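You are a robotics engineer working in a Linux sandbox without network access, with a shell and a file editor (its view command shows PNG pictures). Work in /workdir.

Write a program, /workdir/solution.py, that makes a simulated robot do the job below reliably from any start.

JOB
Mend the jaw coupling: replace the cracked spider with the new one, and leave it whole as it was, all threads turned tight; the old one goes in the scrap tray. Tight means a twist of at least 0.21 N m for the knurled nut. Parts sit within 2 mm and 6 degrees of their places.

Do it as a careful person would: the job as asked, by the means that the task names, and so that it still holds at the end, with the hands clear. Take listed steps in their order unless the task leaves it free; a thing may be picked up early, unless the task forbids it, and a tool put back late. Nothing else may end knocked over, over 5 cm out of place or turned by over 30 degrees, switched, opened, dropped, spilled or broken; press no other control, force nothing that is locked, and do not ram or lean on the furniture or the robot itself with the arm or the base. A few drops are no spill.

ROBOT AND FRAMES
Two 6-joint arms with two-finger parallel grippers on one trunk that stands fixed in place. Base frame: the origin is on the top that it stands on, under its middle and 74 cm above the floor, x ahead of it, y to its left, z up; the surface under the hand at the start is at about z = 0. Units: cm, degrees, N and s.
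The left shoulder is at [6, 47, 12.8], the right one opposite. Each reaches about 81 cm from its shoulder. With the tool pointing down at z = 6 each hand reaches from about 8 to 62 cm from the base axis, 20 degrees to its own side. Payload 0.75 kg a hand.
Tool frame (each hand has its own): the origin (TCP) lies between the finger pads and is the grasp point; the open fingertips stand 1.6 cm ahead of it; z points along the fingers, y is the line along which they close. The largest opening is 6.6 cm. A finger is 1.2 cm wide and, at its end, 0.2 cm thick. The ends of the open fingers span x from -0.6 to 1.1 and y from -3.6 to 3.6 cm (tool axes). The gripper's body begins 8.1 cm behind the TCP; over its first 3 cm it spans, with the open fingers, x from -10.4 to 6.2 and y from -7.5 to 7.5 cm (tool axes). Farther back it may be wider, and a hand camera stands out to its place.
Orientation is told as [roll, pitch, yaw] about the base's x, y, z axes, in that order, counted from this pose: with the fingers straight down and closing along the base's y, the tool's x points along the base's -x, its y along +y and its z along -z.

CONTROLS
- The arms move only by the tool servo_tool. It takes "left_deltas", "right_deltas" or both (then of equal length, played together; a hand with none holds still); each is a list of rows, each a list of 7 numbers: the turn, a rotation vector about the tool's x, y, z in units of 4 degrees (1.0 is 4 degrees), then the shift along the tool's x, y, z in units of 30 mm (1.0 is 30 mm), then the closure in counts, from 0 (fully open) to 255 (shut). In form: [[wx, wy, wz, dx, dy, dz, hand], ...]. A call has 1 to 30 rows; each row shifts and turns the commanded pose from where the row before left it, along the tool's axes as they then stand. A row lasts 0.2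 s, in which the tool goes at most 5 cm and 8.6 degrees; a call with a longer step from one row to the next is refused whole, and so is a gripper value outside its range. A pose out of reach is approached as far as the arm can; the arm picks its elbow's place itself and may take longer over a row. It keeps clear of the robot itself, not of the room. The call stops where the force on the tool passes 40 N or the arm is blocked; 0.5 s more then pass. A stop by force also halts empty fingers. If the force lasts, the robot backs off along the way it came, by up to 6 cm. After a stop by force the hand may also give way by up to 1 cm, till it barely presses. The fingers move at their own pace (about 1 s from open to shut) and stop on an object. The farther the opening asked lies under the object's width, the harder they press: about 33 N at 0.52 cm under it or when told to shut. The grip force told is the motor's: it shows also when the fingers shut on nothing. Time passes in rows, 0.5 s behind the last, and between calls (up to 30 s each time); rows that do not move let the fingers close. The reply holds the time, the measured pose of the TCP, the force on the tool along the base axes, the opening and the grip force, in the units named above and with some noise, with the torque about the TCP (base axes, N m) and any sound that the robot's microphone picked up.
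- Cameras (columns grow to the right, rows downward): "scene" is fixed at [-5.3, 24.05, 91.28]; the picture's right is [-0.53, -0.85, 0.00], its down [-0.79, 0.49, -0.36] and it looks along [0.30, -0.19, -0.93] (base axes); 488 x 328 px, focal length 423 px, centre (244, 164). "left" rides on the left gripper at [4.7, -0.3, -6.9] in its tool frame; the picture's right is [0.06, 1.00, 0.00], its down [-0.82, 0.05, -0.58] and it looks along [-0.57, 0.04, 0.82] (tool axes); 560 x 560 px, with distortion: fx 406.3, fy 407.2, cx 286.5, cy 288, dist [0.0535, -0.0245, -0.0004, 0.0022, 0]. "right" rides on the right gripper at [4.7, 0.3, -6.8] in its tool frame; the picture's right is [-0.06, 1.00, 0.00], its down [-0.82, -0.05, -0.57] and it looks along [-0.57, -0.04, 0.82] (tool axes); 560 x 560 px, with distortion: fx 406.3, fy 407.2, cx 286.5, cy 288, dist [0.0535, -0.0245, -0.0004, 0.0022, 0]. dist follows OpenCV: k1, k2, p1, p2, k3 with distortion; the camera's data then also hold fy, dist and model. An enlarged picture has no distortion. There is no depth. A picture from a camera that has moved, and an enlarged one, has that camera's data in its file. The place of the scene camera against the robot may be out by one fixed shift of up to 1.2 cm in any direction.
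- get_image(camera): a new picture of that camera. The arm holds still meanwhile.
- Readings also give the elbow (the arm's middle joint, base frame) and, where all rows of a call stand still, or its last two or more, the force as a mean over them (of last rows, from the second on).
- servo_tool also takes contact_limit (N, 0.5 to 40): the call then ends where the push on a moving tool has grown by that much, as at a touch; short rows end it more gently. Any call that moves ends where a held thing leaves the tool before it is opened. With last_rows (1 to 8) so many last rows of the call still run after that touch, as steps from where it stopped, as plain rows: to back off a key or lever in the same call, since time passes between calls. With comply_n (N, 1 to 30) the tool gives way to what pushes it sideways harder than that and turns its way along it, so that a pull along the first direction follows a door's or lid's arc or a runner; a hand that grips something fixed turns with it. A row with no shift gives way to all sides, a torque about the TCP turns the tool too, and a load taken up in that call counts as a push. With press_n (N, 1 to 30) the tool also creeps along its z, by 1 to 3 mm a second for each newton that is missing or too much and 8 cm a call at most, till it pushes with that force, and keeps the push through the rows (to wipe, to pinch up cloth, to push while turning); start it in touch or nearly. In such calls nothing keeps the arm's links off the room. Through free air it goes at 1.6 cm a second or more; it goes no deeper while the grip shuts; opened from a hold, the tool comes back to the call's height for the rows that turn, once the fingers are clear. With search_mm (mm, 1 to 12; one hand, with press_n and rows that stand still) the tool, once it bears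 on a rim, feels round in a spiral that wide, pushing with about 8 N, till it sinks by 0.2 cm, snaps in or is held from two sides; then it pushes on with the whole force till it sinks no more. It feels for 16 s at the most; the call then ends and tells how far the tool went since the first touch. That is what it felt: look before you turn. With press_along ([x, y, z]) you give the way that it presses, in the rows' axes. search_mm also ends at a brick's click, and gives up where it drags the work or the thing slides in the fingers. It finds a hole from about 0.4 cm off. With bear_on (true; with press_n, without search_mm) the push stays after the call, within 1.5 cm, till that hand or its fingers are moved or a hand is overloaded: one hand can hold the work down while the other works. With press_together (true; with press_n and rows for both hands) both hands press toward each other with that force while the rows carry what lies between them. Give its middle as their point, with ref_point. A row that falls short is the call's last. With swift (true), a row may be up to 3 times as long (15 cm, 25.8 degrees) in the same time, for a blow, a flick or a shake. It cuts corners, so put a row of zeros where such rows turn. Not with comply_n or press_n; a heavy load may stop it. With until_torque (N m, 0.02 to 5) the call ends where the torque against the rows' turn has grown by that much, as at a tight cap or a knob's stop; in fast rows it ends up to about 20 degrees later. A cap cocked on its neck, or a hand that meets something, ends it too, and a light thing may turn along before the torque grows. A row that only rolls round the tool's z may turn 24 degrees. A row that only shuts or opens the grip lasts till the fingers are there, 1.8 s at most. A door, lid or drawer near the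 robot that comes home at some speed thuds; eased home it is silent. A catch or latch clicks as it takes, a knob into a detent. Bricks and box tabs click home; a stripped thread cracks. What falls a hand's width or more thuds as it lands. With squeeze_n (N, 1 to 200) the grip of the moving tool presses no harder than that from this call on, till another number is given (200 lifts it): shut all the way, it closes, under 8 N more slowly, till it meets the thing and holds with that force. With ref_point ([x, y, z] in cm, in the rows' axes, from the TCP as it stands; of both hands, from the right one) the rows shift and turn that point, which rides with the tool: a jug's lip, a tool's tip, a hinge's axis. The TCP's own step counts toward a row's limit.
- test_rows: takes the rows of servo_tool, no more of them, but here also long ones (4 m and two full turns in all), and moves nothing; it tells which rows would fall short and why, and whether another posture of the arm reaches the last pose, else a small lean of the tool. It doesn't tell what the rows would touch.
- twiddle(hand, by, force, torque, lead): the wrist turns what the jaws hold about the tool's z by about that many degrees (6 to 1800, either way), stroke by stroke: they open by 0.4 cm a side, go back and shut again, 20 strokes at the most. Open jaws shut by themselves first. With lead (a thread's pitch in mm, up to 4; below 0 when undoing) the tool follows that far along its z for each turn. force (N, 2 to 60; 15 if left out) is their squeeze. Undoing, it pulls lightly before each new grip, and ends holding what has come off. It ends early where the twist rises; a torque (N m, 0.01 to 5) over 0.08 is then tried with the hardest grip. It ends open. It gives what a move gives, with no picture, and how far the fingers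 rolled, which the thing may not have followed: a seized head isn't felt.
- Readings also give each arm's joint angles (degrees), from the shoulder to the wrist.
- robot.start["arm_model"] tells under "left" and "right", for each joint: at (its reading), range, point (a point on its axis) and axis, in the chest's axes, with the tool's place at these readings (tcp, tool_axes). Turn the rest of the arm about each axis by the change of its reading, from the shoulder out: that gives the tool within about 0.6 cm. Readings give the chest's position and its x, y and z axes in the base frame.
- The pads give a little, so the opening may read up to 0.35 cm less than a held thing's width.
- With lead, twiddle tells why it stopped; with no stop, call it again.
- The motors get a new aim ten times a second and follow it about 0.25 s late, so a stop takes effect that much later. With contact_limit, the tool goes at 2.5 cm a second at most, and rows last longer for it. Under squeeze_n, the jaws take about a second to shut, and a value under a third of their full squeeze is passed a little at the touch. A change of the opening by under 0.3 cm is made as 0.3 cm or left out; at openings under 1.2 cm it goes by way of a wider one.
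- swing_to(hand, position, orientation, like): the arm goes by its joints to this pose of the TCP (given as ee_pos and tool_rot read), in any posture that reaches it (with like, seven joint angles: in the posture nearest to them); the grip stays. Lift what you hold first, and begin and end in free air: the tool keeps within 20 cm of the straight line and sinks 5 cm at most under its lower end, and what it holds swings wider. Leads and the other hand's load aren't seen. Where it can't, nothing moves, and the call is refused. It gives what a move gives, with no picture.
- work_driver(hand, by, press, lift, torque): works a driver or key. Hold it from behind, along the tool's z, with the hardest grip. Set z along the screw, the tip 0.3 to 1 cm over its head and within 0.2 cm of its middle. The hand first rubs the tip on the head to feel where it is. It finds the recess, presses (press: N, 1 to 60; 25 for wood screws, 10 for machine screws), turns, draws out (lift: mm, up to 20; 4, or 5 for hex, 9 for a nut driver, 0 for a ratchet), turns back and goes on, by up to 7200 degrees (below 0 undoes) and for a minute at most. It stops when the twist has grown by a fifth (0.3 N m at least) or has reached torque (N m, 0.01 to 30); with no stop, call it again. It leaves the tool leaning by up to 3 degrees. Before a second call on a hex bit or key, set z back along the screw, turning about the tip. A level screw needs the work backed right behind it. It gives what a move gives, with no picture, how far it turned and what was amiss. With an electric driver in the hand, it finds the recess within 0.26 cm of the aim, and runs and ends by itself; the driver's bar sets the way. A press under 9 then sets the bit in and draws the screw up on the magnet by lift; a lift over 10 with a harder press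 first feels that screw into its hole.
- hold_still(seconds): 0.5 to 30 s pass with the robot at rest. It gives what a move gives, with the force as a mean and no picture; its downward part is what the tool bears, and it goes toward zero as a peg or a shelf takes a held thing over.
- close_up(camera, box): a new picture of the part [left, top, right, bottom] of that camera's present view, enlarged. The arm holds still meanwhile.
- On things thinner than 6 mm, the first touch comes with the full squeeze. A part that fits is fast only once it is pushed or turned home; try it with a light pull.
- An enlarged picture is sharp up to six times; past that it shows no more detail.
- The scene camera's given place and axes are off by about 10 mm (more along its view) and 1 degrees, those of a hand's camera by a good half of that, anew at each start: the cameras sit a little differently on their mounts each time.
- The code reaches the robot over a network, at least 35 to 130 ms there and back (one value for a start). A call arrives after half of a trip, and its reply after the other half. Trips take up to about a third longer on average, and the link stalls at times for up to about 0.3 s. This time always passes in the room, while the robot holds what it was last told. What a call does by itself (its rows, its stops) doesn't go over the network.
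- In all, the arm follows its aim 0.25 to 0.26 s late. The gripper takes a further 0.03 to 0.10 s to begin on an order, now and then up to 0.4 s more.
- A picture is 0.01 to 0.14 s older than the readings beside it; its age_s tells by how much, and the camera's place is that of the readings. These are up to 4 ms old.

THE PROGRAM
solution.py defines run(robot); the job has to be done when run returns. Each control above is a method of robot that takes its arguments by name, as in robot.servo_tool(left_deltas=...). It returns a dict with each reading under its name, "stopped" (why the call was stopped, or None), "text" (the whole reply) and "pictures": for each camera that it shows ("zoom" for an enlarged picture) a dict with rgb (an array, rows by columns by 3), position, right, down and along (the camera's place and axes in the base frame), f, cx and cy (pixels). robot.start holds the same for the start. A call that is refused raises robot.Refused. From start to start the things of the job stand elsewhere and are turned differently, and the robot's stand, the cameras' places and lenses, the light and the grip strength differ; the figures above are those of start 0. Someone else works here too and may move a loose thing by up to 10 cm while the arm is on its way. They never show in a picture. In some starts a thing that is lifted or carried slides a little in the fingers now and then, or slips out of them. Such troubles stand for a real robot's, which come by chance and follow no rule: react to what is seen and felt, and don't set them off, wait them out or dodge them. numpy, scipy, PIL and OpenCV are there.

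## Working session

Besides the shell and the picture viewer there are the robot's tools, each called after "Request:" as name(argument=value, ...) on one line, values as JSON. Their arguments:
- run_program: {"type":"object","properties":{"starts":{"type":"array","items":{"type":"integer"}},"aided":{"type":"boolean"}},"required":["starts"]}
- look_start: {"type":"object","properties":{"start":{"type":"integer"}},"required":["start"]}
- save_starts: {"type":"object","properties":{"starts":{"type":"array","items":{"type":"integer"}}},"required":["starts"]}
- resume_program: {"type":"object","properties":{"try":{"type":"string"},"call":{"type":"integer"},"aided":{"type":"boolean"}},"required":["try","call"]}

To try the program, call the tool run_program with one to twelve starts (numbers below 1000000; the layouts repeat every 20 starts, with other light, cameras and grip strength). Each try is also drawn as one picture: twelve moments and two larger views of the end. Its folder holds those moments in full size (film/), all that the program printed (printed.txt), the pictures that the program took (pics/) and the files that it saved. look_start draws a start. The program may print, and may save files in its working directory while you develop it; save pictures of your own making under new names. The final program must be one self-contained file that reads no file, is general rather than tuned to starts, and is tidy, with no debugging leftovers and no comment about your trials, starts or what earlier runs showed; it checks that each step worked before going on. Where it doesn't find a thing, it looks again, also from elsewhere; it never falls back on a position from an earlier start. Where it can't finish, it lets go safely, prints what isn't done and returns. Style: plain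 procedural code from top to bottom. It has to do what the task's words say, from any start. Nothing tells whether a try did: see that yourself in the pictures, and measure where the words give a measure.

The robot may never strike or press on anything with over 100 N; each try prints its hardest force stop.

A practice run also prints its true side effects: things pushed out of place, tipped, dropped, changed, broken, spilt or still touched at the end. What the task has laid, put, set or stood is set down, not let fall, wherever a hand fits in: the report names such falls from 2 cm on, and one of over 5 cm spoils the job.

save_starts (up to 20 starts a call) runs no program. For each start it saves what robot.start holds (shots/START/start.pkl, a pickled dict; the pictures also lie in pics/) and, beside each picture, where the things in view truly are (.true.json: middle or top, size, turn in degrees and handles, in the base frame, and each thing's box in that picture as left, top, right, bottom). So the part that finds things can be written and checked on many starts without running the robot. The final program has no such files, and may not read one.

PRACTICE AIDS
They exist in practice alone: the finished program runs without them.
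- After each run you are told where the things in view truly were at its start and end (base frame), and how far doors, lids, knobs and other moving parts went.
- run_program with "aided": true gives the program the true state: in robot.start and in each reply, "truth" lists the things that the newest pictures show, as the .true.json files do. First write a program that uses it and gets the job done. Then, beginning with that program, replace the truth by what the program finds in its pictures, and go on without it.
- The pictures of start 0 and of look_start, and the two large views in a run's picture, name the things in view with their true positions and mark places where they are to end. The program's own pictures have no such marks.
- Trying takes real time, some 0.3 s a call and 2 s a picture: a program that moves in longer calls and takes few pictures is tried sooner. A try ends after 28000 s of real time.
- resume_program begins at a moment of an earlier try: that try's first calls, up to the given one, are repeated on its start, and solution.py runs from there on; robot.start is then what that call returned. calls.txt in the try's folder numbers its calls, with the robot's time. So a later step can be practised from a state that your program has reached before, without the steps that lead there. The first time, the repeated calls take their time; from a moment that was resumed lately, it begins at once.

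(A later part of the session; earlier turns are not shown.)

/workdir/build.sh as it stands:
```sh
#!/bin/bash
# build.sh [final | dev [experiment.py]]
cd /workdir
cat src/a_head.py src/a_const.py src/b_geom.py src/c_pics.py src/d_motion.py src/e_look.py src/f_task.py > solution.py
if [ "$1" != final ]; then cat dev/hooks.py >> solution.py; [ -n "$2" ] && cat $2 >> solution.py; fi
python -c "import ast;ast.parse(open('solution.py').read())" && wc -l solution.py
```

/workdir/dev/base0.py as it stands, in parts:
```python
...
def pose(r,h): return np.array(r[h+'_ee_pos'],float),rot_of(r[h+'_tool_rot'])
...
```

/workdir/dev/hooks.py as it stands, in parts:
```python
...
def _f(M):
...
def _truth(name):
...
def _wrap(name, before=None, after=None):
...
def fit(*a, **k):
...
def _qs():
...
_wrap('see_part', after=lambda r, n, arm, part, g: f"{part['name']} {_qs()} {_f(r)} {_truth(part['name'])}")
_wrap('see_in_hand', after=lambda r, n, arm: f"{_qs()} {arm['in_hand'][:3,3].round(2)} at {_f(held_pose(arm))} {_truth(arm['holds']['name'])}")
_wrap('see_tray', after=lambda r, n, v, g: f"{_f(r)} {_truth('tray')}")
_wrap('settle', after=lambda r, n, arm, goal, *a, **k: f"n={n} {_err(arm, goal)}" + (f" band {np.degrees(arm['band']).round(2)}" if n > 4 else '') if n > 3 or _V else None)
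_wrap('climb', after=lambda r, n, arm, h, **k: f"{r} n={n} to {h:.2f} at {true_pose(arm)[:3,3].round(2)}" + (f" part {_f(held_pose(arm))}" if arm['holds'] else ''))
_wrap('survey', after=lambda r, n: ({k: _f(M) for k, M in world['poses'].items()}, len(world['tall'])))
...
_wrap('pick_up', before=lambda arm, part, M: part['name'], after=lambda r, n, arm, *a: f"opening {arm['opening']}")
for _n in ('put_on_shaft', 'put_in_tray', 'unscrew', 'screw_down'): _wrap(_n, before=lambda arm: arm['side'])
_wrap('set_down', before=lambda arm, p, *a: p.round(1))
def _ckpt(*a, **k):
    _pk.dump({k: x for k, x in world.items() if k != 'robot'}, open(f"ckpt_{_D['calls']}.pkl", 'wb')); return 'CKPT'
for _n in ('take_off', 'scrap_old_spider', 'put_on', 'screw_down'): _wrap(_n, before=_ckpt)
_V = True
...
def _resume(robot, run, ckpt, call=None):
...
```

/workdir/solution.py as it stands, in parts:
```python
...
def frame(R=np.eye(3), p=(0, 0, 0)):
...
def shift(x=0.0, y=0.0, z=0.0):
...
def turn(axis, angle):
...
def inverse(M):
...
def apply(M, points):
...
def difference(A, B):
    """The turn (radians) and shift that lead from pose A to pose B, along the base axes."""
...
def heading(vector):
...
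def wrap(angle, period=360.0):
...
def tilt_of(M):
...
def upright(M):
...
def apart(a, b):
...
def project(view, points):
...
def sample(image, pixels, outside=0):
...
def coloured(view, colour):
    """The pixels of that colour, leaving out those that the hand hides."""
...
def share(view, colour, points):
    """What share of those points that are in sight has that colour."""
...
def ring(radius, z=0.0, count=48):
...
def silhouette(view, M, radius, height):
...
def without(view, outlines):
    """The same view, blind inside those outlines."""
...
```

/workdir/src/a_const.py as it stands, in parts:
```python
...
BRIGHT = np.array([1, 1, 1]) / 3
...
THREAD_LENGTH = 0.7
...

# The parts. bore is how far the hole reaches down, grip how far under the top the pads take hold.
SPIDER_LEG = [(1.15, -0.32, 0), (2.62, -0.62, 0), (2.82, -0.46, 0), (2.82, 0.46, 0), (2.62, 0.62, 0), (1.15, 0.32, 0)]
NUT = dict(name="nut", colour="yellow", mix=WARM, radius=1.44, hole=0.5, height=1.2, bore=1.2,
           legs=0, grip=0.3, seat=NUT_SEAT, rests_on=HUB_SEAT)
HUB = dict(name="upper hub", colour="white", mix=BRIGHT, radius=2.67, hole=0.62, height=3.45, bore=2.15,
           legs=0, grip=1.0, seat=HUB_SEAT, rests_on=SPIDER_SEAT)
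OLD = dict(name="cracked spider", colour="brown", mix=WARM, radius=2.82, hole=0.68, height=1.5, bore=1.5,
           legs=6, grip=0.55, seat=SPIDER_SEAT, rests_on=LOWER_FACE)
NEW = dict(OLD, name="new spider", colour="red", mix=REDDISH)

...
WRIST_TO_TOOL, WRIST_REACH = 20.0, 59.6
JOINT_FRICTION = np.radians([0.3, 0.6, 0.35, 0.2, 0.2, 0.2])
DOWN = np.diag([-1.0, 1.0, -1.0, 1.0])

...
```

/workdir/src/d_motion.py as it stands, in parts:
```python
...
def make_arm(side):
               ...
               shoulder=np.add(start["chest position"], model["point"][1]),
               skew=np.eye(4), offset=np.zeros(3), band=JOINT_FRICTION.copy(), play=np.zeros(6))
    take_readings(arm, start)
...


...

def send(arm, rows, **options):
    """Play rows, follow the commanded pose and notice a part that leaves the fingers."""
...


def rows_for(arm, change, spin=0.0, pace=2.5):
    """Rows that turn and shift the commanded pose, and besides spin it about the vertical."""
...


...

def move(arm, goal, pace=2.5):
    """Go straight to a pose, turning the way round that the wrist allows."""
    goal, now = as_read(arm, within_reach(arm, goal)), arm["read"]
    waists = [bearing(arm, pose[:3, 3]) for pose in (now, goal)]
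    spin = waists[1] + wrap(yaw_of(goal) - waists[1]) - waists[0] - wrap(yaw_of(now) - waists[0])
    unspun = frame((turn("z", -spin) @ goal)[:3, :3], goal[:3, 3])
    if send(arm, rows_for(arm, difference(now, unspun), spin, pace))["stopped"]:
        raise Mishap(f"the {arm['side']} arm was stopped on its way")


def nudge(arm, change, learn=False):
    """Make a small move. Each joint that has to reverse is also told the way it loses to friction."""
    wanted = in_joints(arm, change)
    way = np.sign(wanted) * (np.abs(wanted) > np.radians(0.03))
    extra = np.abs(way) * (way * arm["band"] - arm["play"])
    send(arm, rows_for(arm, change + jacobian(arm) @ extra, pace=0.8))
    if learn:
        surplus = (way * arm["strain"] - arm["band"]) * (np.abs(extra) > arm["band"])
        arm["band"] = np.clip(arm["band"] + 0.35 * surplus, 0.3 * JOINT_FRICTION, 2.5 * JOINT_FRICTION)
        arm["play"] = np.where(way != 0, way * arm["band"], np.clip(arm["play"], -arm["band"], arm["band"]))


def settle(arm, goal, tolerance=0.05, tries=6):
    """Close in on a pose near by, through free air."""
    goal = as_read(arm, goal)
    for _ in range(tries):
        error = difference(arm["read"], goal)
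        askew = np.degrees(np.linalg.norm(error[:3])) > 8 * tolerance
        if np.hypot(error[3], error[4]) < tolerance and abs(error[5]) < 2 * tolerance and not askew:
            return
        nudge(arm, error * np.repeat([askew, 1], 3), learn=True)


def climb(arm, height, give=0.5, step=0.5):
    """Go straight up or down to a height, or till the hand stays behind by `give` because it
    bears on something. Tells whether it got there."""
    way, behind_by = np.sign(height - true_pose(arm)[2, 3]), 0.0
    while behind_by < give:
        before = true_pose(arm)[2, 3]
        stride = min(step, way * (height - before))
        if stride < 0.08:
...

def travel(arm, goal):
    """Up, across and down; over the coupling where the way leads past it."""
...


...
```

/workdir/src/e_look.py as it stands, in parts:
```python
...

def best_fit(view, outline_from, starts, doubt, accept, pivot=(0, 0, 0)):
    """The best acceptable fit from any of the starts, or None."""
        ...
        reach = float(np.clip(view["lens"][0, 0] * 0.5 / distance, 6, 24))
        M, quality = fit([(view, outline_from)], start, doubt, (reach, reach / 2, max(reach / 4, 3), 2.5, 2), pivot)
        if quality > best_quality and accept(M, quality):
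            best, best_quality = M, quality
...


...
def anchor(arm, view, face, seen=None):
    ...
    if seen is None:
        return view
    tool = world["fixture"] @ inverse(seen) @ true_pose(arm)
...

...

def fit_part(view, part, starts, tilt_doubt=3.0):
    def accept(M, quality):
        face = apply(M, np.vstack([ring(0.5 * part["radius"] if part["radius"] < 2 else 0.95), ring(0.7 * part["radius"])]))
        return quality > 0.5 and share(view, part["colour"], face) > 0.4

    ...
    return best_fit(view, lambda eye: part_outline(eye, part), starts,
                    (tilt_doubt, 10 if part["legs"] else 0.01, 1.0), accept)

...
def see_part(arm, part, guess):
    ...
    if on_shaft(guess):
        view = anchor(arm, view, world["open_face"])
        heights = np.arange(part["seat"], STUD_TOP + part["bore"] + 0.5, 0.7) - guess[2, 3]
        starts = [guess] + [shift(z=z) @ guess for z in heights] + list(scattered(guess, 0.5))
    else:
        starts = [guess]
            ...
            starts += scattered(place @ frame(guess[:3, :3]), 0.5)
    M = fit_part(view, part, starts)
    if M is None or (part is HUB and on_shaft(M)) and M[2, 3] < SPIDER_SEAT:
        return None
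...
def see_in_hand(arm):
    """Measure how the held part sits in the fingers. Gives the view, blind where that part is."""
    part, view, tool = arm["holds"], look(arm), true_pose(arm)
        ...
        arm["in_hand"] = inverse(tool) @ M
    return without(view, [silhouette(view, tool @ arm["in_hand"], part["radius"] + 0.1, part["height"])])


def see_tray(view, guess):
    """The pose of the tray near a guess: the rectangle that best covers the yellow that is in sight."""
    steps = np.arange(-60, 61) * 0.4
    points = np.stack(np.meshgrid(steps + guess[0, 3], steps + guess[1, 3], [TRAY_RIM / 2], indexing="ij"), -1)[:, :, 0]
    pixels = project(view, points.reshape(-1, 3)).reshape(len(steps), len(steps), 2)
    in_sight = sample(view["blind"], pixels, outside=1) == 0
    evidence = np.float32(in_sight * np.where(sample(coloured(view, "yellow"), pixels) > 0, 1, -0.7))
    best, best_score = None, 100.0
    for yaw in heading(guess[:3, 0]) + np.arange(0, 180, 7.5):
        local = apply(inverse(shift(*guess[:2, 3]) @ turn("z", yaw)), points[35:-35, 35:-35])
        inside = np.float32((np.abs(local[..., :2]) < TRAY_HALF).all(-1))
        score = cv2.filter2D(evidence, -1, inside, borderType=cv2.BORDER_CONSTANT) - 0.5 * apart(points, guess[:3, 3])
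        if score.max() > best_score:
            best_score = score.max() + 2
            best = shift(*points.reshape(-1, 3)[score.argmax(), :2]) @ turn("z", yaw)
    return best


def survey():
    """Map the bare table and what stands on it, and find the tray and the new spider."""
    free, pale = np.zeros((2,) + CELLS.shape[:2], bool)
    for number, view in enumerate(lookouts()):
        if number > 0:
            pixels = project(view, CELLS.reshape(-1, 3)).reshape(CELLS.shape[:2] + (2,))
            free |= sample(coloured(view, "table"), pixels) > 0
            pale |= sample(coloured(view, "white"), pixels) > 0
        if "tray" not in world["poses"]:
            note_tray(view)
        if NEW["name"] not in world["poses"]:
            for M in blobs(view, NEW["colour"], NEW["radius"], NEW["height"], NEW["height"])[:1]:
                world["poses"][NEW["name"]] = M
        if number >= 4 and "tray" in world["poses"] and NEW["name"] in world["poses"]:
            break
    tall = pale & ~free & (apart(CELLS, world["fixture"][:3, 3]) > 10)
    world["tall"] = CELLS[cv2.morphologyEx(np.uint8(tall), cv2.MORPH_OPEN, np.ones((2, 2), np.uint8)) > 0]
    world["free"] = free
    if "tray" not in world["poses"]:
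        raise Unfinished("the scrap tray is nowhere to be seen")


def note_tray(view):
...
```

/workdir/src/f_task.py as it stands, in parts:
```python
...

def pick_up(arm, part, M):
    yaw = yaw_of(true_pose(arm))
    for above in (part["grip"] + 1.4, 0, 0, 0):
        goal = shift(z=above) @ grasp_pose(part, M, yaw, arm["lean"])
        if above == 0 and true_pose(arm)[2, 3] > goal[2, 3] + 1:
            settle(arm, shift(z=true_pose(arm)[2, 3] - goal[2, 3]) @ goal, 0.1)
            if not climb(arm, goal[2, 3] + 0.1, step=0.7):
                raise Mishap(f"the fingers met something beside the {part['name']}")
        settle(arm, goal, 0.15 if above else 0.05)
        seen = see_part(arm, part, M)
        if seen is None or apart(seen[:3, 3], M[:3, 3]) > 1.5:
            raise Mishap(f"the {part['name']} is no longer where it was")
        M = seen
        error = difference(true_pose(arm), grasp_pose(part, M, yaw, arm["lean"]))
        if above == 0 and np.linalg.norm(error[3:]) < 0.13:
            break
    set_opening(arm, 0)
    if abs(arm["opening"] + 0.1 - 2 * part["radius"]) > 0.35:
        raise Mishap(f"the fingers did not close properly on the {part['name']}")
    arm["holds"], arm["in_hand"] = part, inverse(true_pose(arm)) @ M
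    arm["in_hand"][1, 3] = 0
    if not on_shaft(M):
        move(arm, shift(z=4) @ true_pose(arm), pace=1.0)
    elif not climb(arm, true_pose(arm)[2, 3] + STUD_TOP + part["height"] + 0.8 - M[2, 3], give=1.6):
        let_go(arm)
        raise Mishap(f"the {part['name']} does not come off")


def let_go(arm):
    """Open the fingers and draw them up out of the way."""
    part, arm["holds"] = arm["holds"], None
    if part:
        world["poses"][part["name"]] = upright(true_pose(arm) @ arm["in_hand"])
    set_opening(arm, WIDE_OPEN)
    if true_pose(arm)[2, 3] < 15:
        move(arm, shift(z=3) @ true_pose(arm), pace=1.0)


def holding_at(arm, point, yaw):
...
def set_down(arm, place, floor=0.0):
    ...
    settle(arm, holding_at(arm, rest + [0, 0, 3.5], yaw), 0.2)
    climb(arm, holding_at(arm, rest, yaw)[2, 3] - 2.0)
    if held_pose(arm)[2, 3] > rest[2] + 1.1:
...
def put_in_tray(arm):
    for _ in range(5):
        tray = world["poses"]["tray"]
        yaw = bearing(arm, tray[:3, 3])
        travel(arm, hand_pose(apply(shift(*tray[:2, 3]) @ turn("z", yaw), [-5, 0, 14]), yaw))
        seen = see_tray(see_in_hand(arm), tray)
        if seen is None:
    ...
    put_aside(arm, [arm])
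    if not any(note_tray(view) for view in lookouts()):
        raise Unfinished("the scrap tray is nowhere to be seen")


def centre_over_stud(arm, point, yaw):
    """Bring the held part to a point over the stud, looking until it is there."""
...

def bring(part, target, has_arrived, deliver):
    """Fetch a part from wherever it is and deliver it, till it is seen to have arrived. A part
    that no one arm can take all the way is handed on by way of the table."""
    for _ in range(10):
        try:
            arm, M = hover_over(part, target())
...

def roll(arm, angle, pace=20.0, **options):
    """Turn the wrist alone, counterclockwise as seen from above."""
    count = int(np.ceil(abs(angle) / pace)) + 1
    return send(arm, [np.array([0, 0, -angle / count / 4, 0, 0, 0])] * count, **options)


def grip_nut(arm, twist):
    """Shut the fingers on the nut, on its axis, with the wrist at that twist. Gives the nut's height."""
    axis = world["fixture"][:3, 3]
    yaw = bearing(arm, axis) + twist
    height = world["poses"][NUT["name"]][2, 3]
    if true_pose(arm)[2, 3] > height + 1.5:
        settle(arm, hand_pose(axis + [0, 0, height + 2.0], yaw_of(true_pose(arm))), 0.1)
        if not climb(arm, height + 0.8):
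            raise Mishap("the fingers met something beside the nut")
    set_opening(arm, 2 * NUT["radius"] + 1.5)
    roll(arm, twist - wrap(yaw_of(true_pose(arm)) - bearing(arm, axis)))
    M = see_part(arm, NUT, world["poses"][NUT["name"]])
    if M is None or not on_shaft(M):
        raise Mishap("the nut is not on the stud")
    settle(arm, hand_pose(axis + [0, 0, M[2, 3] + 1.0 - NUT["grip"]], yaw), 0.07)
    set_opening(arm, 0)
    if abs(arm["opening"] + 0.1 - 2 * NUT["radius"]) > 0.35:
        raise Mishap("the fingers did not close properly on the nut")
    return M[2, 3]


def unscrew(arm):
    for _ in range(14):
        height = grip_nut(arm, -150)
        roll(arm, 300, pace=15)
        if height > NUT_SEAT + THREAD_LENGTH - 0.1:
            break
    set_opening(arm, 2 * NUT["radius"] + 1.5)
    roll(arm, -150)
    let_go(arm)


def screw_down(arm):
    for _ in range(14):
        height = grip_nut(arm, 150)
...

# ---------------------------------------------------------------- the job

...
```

```bash
cd /workdir && python - <<'E'
def sub(p,pairs):
    s=open(p).read()
    for a,b in pairs:
        assert a in s,(p,a)
        s=s.replace(a,b)
    open(p,'w').write(s)
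def cut(p,a,b,new):
    s=open(p).read();i=s.index(a);j=s.index(b,i) if b else len(s)
    open(p,'w').write(s[:i]+new+s[j:])

sub('src/a_const.py',[
('''# The parts. bore is how far the hole reaches down, grip how far under the top the pads take hold.''',
 '''# The parts. bore is how far the hole reaches down, grip how far under the top the pads take hold.
# A spider is soft, so it is squeezed only lightly (N).'''),
('mix=WARM, radius=1.44,','mix=WARM, reverse=0.0, radius=1.44,'),('legs=0, grip=0.3,','legs=0, grip=0.3, squeeze=200,'),
('mix=BRIGHT, radius=2.67','mix=BRIGHT, reverse=0.5, radius=2.67'),('legs=0, grip=1.0,','legs=0, grip=1.0, squeeze=200,'),
('mix=WARM, radius=2.82','mix=WARM, reverse=1.0, radius=2.82'),('legs=6, grip=0.55,','legs=6, grip=0.55, squeeze=6,'),
('mix=REDDISH)','mix=REDDISH, reverse=0.0, squeeze=3)'),
('JOINT_FRICTION = np.radians([0.3, 0.6, 0.35, 0.2, 0.2, 0.2])\n',''),
])
sub('src/d_motion.py',[('band=JOINT_FRICTION.copy(), ','')])
cut('src/d_motion.py','def send(','def rows_for','''def dead_band(arm):
    """How far friction holds each joint behind its aim. That of the shoulder grows with the reach."""
    return np.radians([0.3, 0.0145 * apart(arm["read"][:3, 3], arm["shoulder"]), 0.4, 0.08, 0.06, 0.2])


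def send(arm, rows, **options):
    """Play rows, follow the commanded pose and notice a part that leaves the fingers."""
    aim, read = arm["aim"], arm["read"]
    for first in range(0, len(rows), 30):
        batch = [[float(value) for value in row] + [arm["closure"]] for row in rows[first:first + 30]]
        reply = world["robot"].servo_tool(**{arm["side"] + "_deltas": batch}, **options)
        take_readings(arm, reply)
        for row in batch:
            arm["aim"] = arm["aim"] @ frame(Rotation.from_rotvec(np.radians(4) * np.array(row[:3])).as_matrix(),
                                            3 * np.array(row[3:6]))
        if reply["stopped"] or "out of reach" in reply["text"]:
            arm["aim"] = arm["read"]
            break
    left_behind = in_joints(arm, difference(arm["read"], arm["aim"]) - difference(read, aim))
    arm["play"] = np.clip(arm["play"] + left_behind, -dead_band(arm), dead_band(arm))
    if arm["holds"] and reply["stopped"]:
        take_readings(arm, world["robot"].hold_still(seconds=2))
    if arm["holds"] and arm["opening"] < 1.2 * arm["holds"]["radius"]:
        part, arm["holds"] = arm["holds"], None
        world["poses"][part["name"]] = upright(true_pose(arm) @ arm["in_hand"])
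        raise Mishap(f"the {part['name']} slipped out of the fingers")
    return reply


''')
cut('src/d_motion.py','def move(','def travel','''def move(arm, goal, pace=2.5):
    """Go straight to a pose, turning the way round that the wrist allows."""
    goal = as_read(arm, within_reach(arm, goal))
    for _ in range(3):
        now = arm["read"]
        waists = [bearing(arm, pose[:3, 3]) for pose in (now, goal)]
        spin = waists[1] + wrap(yaw_of(goal) - waists[1]) - waists[0] - wrap(yaw_of(now) - waists[0])
        unspun = frame((turn("z", -spin) @ goal)[:3, :3], goal[:3, 3])
        stopped = send(arm, rows_for(arm, difference(now, unspun), spin, pace))["stopped"]
        if not stopped:
            return
        if "left the tool" not in stopped:
            break
    raise Mishap(f"the {arm['side']} arm was stopped on its way")


def nudge(arm, change):
    """Make a small move. Each joint that has to reverse is also told the way it loses to friction."""
    wanted = in_joints(arm, change)
    way = np.sign(wanted) * (np.abs(wanted) > np.radians(0.06))
    extra = way * dead_band(arm) - np.abs(way) * arm["play"]
    send(arm, rows_for(arm, change + jacobian(arm) @ extra, pace=0.8))


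def settle(arm, goal, tolerance=0.08):
    """Close in on a pose near by, through free air."""
    for _ in range(6):
        error = difference(arm["read"], as_read(arm, goal))
        off, angle = np.linalg.norm(error[3:] * [1, 1, 0.6]), np.degrees(np.linalg.norm(error[:3]))
        askew = angle > 8 * tolerance
        if off < tolerance and not askew:
            return
        if angle > 8:
            move(arm, goal, pace=1.0)
        else:
            nudge(arm, error * np.repeat([askew, 1 if off > 0.3 else 0.8], 3))


def climb(arm, goal, give=0.5, step=0.5, slack=0.0):
    """Go up or down to a place along the plumb line through it, or till the hand stays behind by
    `give` because it bears on something. Tells whether it got there."""
    way, behind_by = np.sign(goal[2] - true_pose(arm)[2, 3]), 0.0
    while behind_by < give:
        rest = goal - true_pose(arm)[:3, 3]
        if way * rest[2] < 0.1:
            return True
        stride = np.clip(0.85 * way * rest[2], 0.12, step)
        aside = rest[:2] * np.clip(0.7 - slack / (np.linalg.norm(rest[:2]) + 1e-6), 0, 1) * (behind_by < 0.3)
        nudge(arm, np.r_[0, 0, 0, aside, way * stride])
        gained = way * (true_pose(arm)[2, 3] + rest[2] - goal[2])
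        behind_by = 0.0 if gained > 0.7 * stride else behind_by + stride - gained
    send(arm, rows_for(arm, np.array([0, 0, 0, 0, 0, -way * behind_by])))
    return False


def set_opening(arm, opening, squeeze=200):
    """Move the fingers and wait till they stand."""
    arm["closure"] = int(round(255 * (1 - opening / WIDE_OPEN)))
    for _ in range(5):
        before = arm["opening"]
        send(arm, [np.zeros(6)] * 2, squeeze_n=squeeze)
        if abs(arm["opening"] - opening) < 0.1 or abs(arm["opening"] - before) < 0.04:
            return


''')
sub('src/e_look.py',[
('def best_fit(view, outline_from, starts, doubt, accept, pivot=(0, 0, 0)):','def best_fit(view, outline_from, starts, doubt, accept, pivot=(0, 0, 0), reverse=0.0):'),
('''        M, quality = fit([(view, outline_from)], start, doubt, (reach, reach / 2, max(reach / 4, 3), 2.5, 2), pivot)
        if quality > best_quality and accept(M, quality):''','''        reaches = (reach, reach / 2, max(reach / 4, 3), 2.5, 2)
        M, quality = fit([(view, outline_from)], start, doubt, reaches, pivot, reverse)
        if quality > best_quality + 0.06 and accept(M, quality):'''),
('''return quality > 0.5 and share(view, part["colour"], face) > 0.4''','''return quality > 0.5 and share(view, part["colour"], face) > 0.25'''),
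('''(tilt_doubt, 10 if part["legs"] else 0.01, 1.0), accept)''','''(3, 10 if part["legs"] else 0.01, 1.0), accept, reverse=part["reverse"])'''),
('def fit_part(view, part, starts, tilt_doubt=3.0):','def fit_part(view, part, starts):'),
('''        view = anchor(arm, view, world["open_face"])
''','''        view = anchor(arm, view, world["open_face"])
        if part["legs"]:
            view = without(view, [silhouette(view, world["fixture"] @ shift(z=STUD_TOP), 0.5, STUD_TOP - SPIDER_SEAT)])
'''),
('''    M = fit_part(view, part, starts)
    if M is not None and abs(''','''    M = fit_part(dict(view, blind=0 * view["blind"]), part, starts)
    if M is not None and abs('''),
])
cut('src/e_look.py','def see_tray',None,'''def see_tray(view, guess):
    """The rectangle near a guess that best covers the yellow and leaves out the table.
    Gives its pose, or None, and what share of it is seen to be yellow."""
    steps = np.arange(-60, 61) * 0.4
    points = np.stack(np.meshgrid(steps + guess[0, 3], steps + guess[1, 3], [TRAY_RIM / 2], indexing="ij"), -1)[:, :, 0]
    pixels = project(view, points.reshape(-1, 3)).reshape(len(steps), len(steps), 2)
    evidence = np.float32(sample(coloured(view, "yellow"), pixels)) - sample(coloured(view, "table"), pixels)
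    best, best_score = None, 0.12
    for yaw in heading(guess[:3, 0]) + np.arange(0, 180, 7.5):
        local = apply(inverse(shift(*guess[:2, 3]) @ turn("z", yaw)), points[35:-35, 35:-35])
        inside = np.float32((np.abs(local[..., :2]) < TRAY_HALF).all(-1))
        score = cv2.filter2D(evidence, -1, inside / inside.sum(), borderType=cv2.BORDER_CONSTANT)
        score = score - 0.001 * apart(points, guess[:3, 3])
        if score.max() > best_score + 0.002:
            best_score = score.max()
            best = shift(*points.reshape(-1, 3)[score.argmax(), :2]) @ turn("z", yaw)
    return best, best_score


def spot_tray(view):
    for guess in blobs(view, "yellow", TRAY_HALF[0], TRAY_RIM, TRAY_RIM)[:1]:
        return see_tray(view, guess)
    return None, 0.0


def survey():
    """Map the bare table and what stands on it, and find the tray and the new spider."""
    free, pale = np.zeros((2,) + CELLS.shape[:2], bool)
    poses, tray_score = world["poses"], 0.0
    for number, view in enumerate(lookouts()):
        if number > 0:
            pixels = project(view, CELLS.reshape(-1, 3)).reshape(CELLS.shape[:2] + (2,))
            free |= sample(coloured(view, "table"), pixels) > 0
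            pale |= sample(coloured(view, "white"), pixels) > 0
        tray, score = spot_tray(view)
        if tray is not None and score > tray_score:
            poses["tray"], tray_score = tray, score * (1.0 if number else 0.5)
        for M in blobs(view, NEW["colour"], NEW["radius"], NEW["height"], NEW["height"])[:1]:
            if NEW["name"] not in poses or apart(M[:3, 3], poses[NEW["name"]][:3, 3]) < 7:
                poses[NEW["name"]] = M
        if number >= 4 and "tray" in poses and NEW["name"] in poses:
            break
    tall = pale & ~free & (apart(CELLS, world["fixture"][:3, 3]) > 10)
    world["tall"] = CELLS[cv2.morphologyEx(np.uint8(tall), cv2.MORPH_OPEN, np.ones((2, 2), np.uint8)) > 0]
    world["free"] = free
    if "tray" not in poses:
        raise Unfinished("the scrap tray is nowhere to be seen")


def find_tray():
    for view in lookouts():
        tray, _ = spot_tray(view)
        if tray is not None:
            world["poses"]["tray"] = tray
            return
    raise Unfinished("the scrap tray is nowhere to be seen")
''')
sub('src/e_look.py',[('''    """Measure how the held part sits in the fingers. Gives the view, blind where that part is."""''','''    """Measure how the held part sits in the fingers. Gives the view."""'''),
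('''    return without(view, [silhouette(view, tool @ arm["in_hand"], part["radius"] + 0.1, part["height"])])''','''    return view''')])

cut('src/f_task.py','def pick_up','def let_go','''def pick_up(arm, part, M):
    yaw = yaw_of(true_pose(arm))
    for above in (part["grip"] + 1.4, 0, 0, 0):
        goal = shift(z=above) @ grasp_pose(part, M, yaw, arm["lean"])
        if above == 0 and true_pose(arm)[2, 3] > goal[2, 3] + 1:
            settle(arm, shift(z=true_pose(arm)[2, 3] - goal[2, 3]) @ goal, 0.15)
            if not climb(arm, goal[:3, 3], step=0.7):
                raise Mishap(f"the fingers met something beside the {part['name']}")
        settle(arm, goal, 0.2 if above else 0.1)
        seen = see_part(arm, part, M)
        if seen is None or apart(seen[:3, 3], M[:3, 3]) > 1.5:
            raise Mishap(f"the {part['name']} is no longer where it was")
        M = seen
        error = difference(true_pose(arm), grasp_pose(part, M, yaw, arm["lean"]))
        if above == 0 and np.linalg.norm(error[3:] * [1, 1, 0.6]) < 0.15:
            break
    grip(arm, part)
    arm["holds"], arm["in_hand"] = part, inverse(true_pose(arm)) @ M
    arm["in_hand"][1, 3] = 0
    if not on_shaft(M):
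        move(arm, shift(z=4) @ true_pose(arm), pace=1.0)
    elif not lift_to(arm, STUD_TOP + part["height"] + 0.8):
        let_go(arm)
        raise Mishap(f"the {part['name']} does not come off")


def grip(arm, part):
    set_opening(arm, 0, part["squeeze"])
    if not -0.45 - 0.1 * part["legs"] < arm["opening"] - 2 * part["radius"] < 0.25:
        raise Mishap(f"the fingers did not close properly on the {part['name']}")


def lift_to(arm, top):
    """Draw the held part up the shaft till its top is that high."""
    return climb(arm, true_pose(arm)[:3, 3] + [0, 0, top - held_pose(arm)[2, 3]], give=1.6, slack=0.1)


''')
sub('src/f_task.py',[
('''    climb(arm, holding_at(arm, rest, yaw)[2, 3] - 2.0)''','''    climb(arm, holding_at(arm, rest - [0, 0, 2.0], yaw)[:3, 3], slack=0.1)'''),
('''        seen = see_tray(see_in_hand(arm), tray)''','''        seen, _ = see_tray(see_in_hand(arm), tray)'''),
('''    if not any(note_tray(view) for view in lookouts()):
        raise Unfinished("the scrap tray is nowhere to be seen")''','''    find_tray()'''),
])
cut('src/f_task.py','def centre_over_stud','def bring','''def measure_at_shaft(arm):
    """Where the held part is against the fixture, from one picture that shows both."""
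    view, part = see_in_hand(arm), arm["holds"]
    anchor(arm, without(view, [silhouette(view, held_pose(arm), part["radius"] + 0.1, part["height"])]),
           world["open_face"])
    return held_pose(arm)


def centre_over_stud(arm, point, yaw):
    """Bring the held part to a point over the stud, looking until it is there."""
    for _ in range(4):
        settle(arm, holding_at(arm, point, yaw))
        held = measure_at_shaft(arm)
        if apart(held[:3, 3], point) < 0.1 and tilt_of(held) < 1.0:
            return


def put_on_shaft(arm):
    """Slide the held part down the shaft, turning it a little where its jaws or legs do not mesh."""
    part = arm["holds"]
    axis = world["fixture"][:3, 3]
    period, twists, meshes_at = {
        NUT["name"]: (10, [], NUT_SEAT + THREAD_LENGTH),
        HUB["name"]: (120, [0, 7, -7, 15, 23, 31, 39, 47, 55, 63, -15, -23, -31, -39, -47], SPIDER_SEAT + HUB["height"]),
    }.get(part["name"], (60, [0, 4, -4, 8, -8], JAW_TOP + NEW["height"]))
    clear, entry = STUD_TOP + part["height"] + 0.8, STUD_TOP + part["bore"] + 0.4
    yaw = min(world["seat_yaw"] + np.arange(0, 360, period),
              key=lambda yaw: abs(wrap(yaw_of(holding_at(arm, axis, yaw)) - bearing(arm, axis))))

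    def lower_to(top, aside, yaw, **options):
        return climb(arm, holding_at(arm, axis + aside + [0, 0, top], yaw)[:3, 3], **options)

    travel(arm, holding_at(arm, axis + [0, 0, clear + 0.7], yaw))
    measure_at_shaft(arm)
    settle(arm, holding_at(arm, axis + [0, 0, clear], yaw), 0.15)
    for aside in np.vstack([np.zeros((2, 3)), ring(0.13, 0, 5), ring(0.26, 0, 7)]):
        centre_over_stud(arm, axis + aside + [0, 0, entry], yaw)
        lower_to(max(entry - 1.4, meshes_at), aside, yaw, give=0.9, step=0.35)
        if measure_at_shaft(arm)[2, 3] < entry - 0.8:
            break
        lift_to(arm, entry)
    else:
        lift_to(arm, clear)
        put_aside(arm, [arm])
        raise Mishap(f"the {part['name']} does not go over the stud")
    for twist in twists:
        lower_to(min(meshes_at + 0.35, held_pose(arm)[2, 3]), np.zeros(3), yaw, give=1.2, slack=0.06)
        held = measure_at_shaft(arm)
        nudge(arm, difference(true_pose(arm), holding_at(arm, held[:3, 3], yaw + twist)))
        lower_to(part["seat"] - 0.4, np.zeros(3), yaw + twist, give=0.7, step=0.4, slack=0.08)
        if measure_at_shaft(arm)[2, 3] < part["seat"] + 0.45:
            break
        lift_to(arm, meshes_at + 0.3)
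    else:
        lower_to(meshes_at - 0.5, np.zeros(3), yaw, step=0.3, slack=0.08)
    let_go(arm)


''')
cut('src/f_task.py','def roll','# ---------------------------------------------------------------- the job','''def roll(arm, angle, pace=20.0, **options):
    """Turn the wrist alone, counterclockwise as seen from above."""
    count = int(np.ceil(abs(angle) / pace)) + 1
    return send(arm, [np.array([0, 0, -angle / count / 4, 0, 0, 0])] * count, **options)


def twist_of(arm):
    return wrap(yaw_of(true_pose(arm)) - bearing(arm, arm["read"][:3, 3]))


def wind_back(arm, twist):
    """Turn the wrist to that twist with the fingers clear of the nut."""
    set_opening(arm, 2 * NUT["radius"] + 1.8)
    for _ in range(3):
        if not roll(arm, twist - twist_of(arm))["stopped"]:
            return
    raise Mishap("the wrist cannot turn round the nut")


def grip_nut(arm, twist):
    """Shut the fingers on the nut, on its axis, with the wrist at that twist. Gives the nut's height."""
    axis = world["fixture"][:3, 3]
    height = world["poses"][NUT["name"]][2, 3]
    if true_pose(arm)[2, 3] > height + 1.5:
        settle(arm, hand_pose(axis + [0, 0, height + 2.0], yaw_of(true_pose(arm))), 0.15)
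        if not climb(arm, axis + [0, 0, height + 0.8]):
            raise Mishap("the fingers met something beside the nut")
    wind_back(arm, twist)
    M = see_part(arm, NUT, world["poses"][NUT["name"]])
    if M is None or not on_shaft(M):
        raise Mishap("the nut is not on the stud")
    settle(arm, hand_pose(axis + [0, 0, M[2, 3] + 1.0 - NUT["grip"]], bearing(arm, axis) + twist), 0.1)
    grip(arm, NUT)
    return M[2, 3]


def unscrew(arm):
    for _ in range(14):
        height = grip_nut(arm, -150)
        roll(arm, 300, pace=15)
        if height > NUT_SEAT + THREAD_LENGTH - 0.04:
            break
    wind_back(arm, 0)
    let_go(arm)


def screw_down(arm):
    for _ in range(14):
        height = grip_nut(arm, 150)
        nudge(arm, np.array([0, 0, 0, 0, 0, -0.15]))
        reply = roll(arm, -300, pace=12, until_torque=0.12)
        if reply["stopped"]:
            break
    grip_nut(arm, 60)
    reply = world["robot"].twiddle(hand=arm["side"], by=180, force=30, torque=TIGHT, lead=1.25)
    take_readings(arm, reply)
    arm["aim"] = arm["read"]
    let_go(arm)


''')
sub('dev/hooks.py',[
(''' + (f" band {np.degrees(arm['band']).round(2)}" if n > 4 else '') if n > 3 or _V else None)''',')'),
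('to {h:.2f} at','to {h.round(2)} at'),
('''f"{_f(r)} {_truth('tray')}")''','''f"{_f(r[0])} {r[1]:.2f} {_truth('tray')}")'''),
("_wrap('set_down'","_wrap('measure_at_shaft', after=lambda r, n, arm: f\"{(r[:3,3]-world['fixture'][:3,3]).round(2)} yaw {heading(r[:3,0]):.1f} tilt {tilt_of(r):.1f} op {arm['opening']}\")\n_wrap('set_down'"),
("lambda r, n, arm: f\"{_qs()} {arm['in_hand']","lambda r, n, arm: f\"{_qs()} op {arm['opening']} {arm['in_hand']"),
("for _n in ('put_on_shaft', 'put_in_tray', 'unscrew', 'screw_down'): _wrap(_n, before=lambda arm: arm['side'])","for _n in ('put_in_tray', 'unscrew'): _wrap(_n, before=lambda arm: arm['side'])"),
("for _n in ('take_off', 'scrap_old_spider', 'put_on', 'screw_down')","for _n in ('take_off', 'scrap_old_spider', 'put_on', 'put_on_shaft', 'screw_down')"),
])
E
cat > dev/x3.py <<'E'
def _experiment(robot):
    _resume(robot,11,318)
    scrap_old_spider()
    put_on(NEW, world["slot_yaw"], SPIDER_SEAT + 0.3)
    put_on(HUB, heading(world["fixture"][:3, 0]), HUB_SEAT + 0.3)
    arm = put_on(NUT, 0, NUT_SEAT + THREAD_LENGTH + 0.35)
    screw_down(arm)
    use(None)
E
sed -i 's/    for _ in range(10):\n        try:/XX/' src/f_task.py; python - <<'E'
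p='/workdir/src/f_task.py';s=open(p).read();s=s.replace("    for _ in range(10):\n        try:","    for _ in range(5):\n        try:");open(p,'w').write(s)
E
./build.sh dev dev/x3.py; python -m pyflakes solution.py 2>&1 | head
```

```text
1347 solution.py
python3.13: No module named pyflakes
```

Request:
resume_program(try="011_start3", call=318, aided=true)

```text
start 3: the program ran to its end; ended at 635 s after 269 calls; force stops 0; side effects: none; picture: runs/014_start3/film.png
truly, at the start (base frame, cm): new spider middle [20.4, -11.6, 0.8], turned 135.0 degrees; upper coupling hub middle [29.0, 0.0, 9.4], turned -90.0 degrees; knurled nut middle [29.0, 0.0, 11.7], turned -90.0 degrees; cracked spider middle [29.0, 0.0, 8.2], turned -90.0 degrees; scrap top [29.2, 16.4, 0.4], turned -92.0 degrees; scrap tray middle [29.2, 16.4, 1.5], turned -92.0 degrees; leaflet middle [53.9, 5.5, 13.3], turned -100.0 degrees
truly, at the end (base frame, cm): new spider middle [29.0, 0.0, 8.2], turned 150.0 degrees; upper coupling hub middle [29.0, 0.0, 9.4], turned -91.0 degrees; knurled nut middle [29.0, 0.0, 12.4], turned 151.0 degrees; cracked spider middle [29.2, 17.0, 1.2], turned -29.0 degrees; scrap top [29.4, 16.8, 0.4], turned -92.0 degrees; scrap tray middle [29.4, 16.8, 1.5], turned -92.0 degrees; leaflet middle [53.9, 5.5, 13.3], turned -100.0 degrees
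68 12.59] yaw -0.5 tilt 0.1
[561 613s]   measure_at_shaft -> [ 0.11  0.08 14.23] yaw 0.3 tilt 0.2 op 2.83
[562 614s]   settle -> n=1 [-0.02 -0.06  0.03] [-0.1  0.1 -0.5]
[563 614s]   see_in_hand -> q 0.77/1 op 2.83 [0.2  0.01 1.04] at [29.44  0.78 14.17] yaw 0.6 tilt 0.2 TRUE [29.1, 0.1, 13.6] 152.0 0
[563 614s]   fit_fixture -> q 0.97/1 [29.35  0.68 12.6 ] yaw -0.4 tilt 0.0
[563 614s]   measure_at_shaft -> [ 0.08  0.1  14.17] yaw 0.6 tilt 0.2 op 2.83
[567 618s]   settle -> n=4 [0.01 0.04 0.07] [0.2 0.  0.2]
[568 618s]   see_in_hand -> q 0.77/1 op 2.83 [0.19 0.01 1.05] at [29.42  0.65 14.14] yaw -0.2 tilt 0.3 TRUE [29.1, 0.0, 13.5] 151.0 1
[568 618s]   fit_fixture -> q 0.97/1 [29.36  0.66 12.61] yaw -0.4 tilt 0.0
[568 618s]   measure_at_shaft -> [ 0.06 -0.01 14.13] yaw -0.2 tilt 0.3 op 2.83
[572 622s]   climb -> True n=4 to [29.4   0.58 14.06] at [29.31  0.52 14.12] part [29.27  0.59 13.06] yaw -0.3 tilt 0.6
[573 622s]   see_in_hand -> q 0.75/1 op 2.83 [0.17 0.01 1.06] at [29.39  0.67 13.01] yaw -0.3 tilt 0.4 TRUE [29.0, 0.0, 12.4] 151.0 0
[573 622s]   fit_fixture -> q 0.92/1 [29.33  0.76 12.57] yaw -0.4 tilt 0.4
[573 622s]   measure_at_shaft -> [ 0.06 -0.1  13.04] yaw -0.2 tilt 0.7 op 2.83
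[576 624s]   climb -> False n=3 to [29.39  0.61 13.58] at [29.34  0.41 14.13] part [29.3   0.47 13.05] yaw -0.3 tilt 0.4
[578 627s]  hover_over nut
[580 628s]   fit_fixture -> q 0.99/1 [29.36  0.59 12.61] yaw -0.4 tilt 0.4
[580 628s]   see_part -> nut q 0.84/1 [29.36  0.62 12.99] yaw -0.3 tilt 0.1 TRUE [29.0, 0.0, 12.4] 151.0 0
[580 628s]  hover_over -> left yaw -63 lean 5
[580 628s] screw_down CKPT
[581 629s]  settle -> n=1 [-0.07  0.13 -0.05] [0.1 0.3 0.1]
[584 632s]  climb -> True n=3 to [29.36  0.66 13.79] at [29.34  0.62 13.55]
[587 635s]  fit_fixture -> q 0.97/1 [29.26  0.47 12.68] yaw -0.1 tilt 0.3
[587 635s]  see_part -> nut q 0.48/18 None TRUE [29.0, 0.0, 12.4] 151.0 0
Traceback (most recent call last):
  File "solution.py", line 1325, in run
    try: (globals().get('_experiment') or _run0)(robot)
         ~~~~~~~~~~~~~~~~~~~~~~~~~~~~~~~~~~~~~~~^^^^^^^
  File "solution.py", line 1346, in _experiment
    screw_down(arm)
    ~~~~~~~~~~^^^^^
  File "solution.py", line 1276, in w
    try: r = fn(*a, **k)
             ~~^^^^^^^^^
  File "solution.py", line 1170, in screw_down
    height = grip_nut(arm, 150)
  File "solution.py", line 1152, in grip_nut
    raise Mishap("the nut is not on the stud")
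<run_path>.Mishap: the nut is not on the stud

[587 635s] end; cpu 7
```

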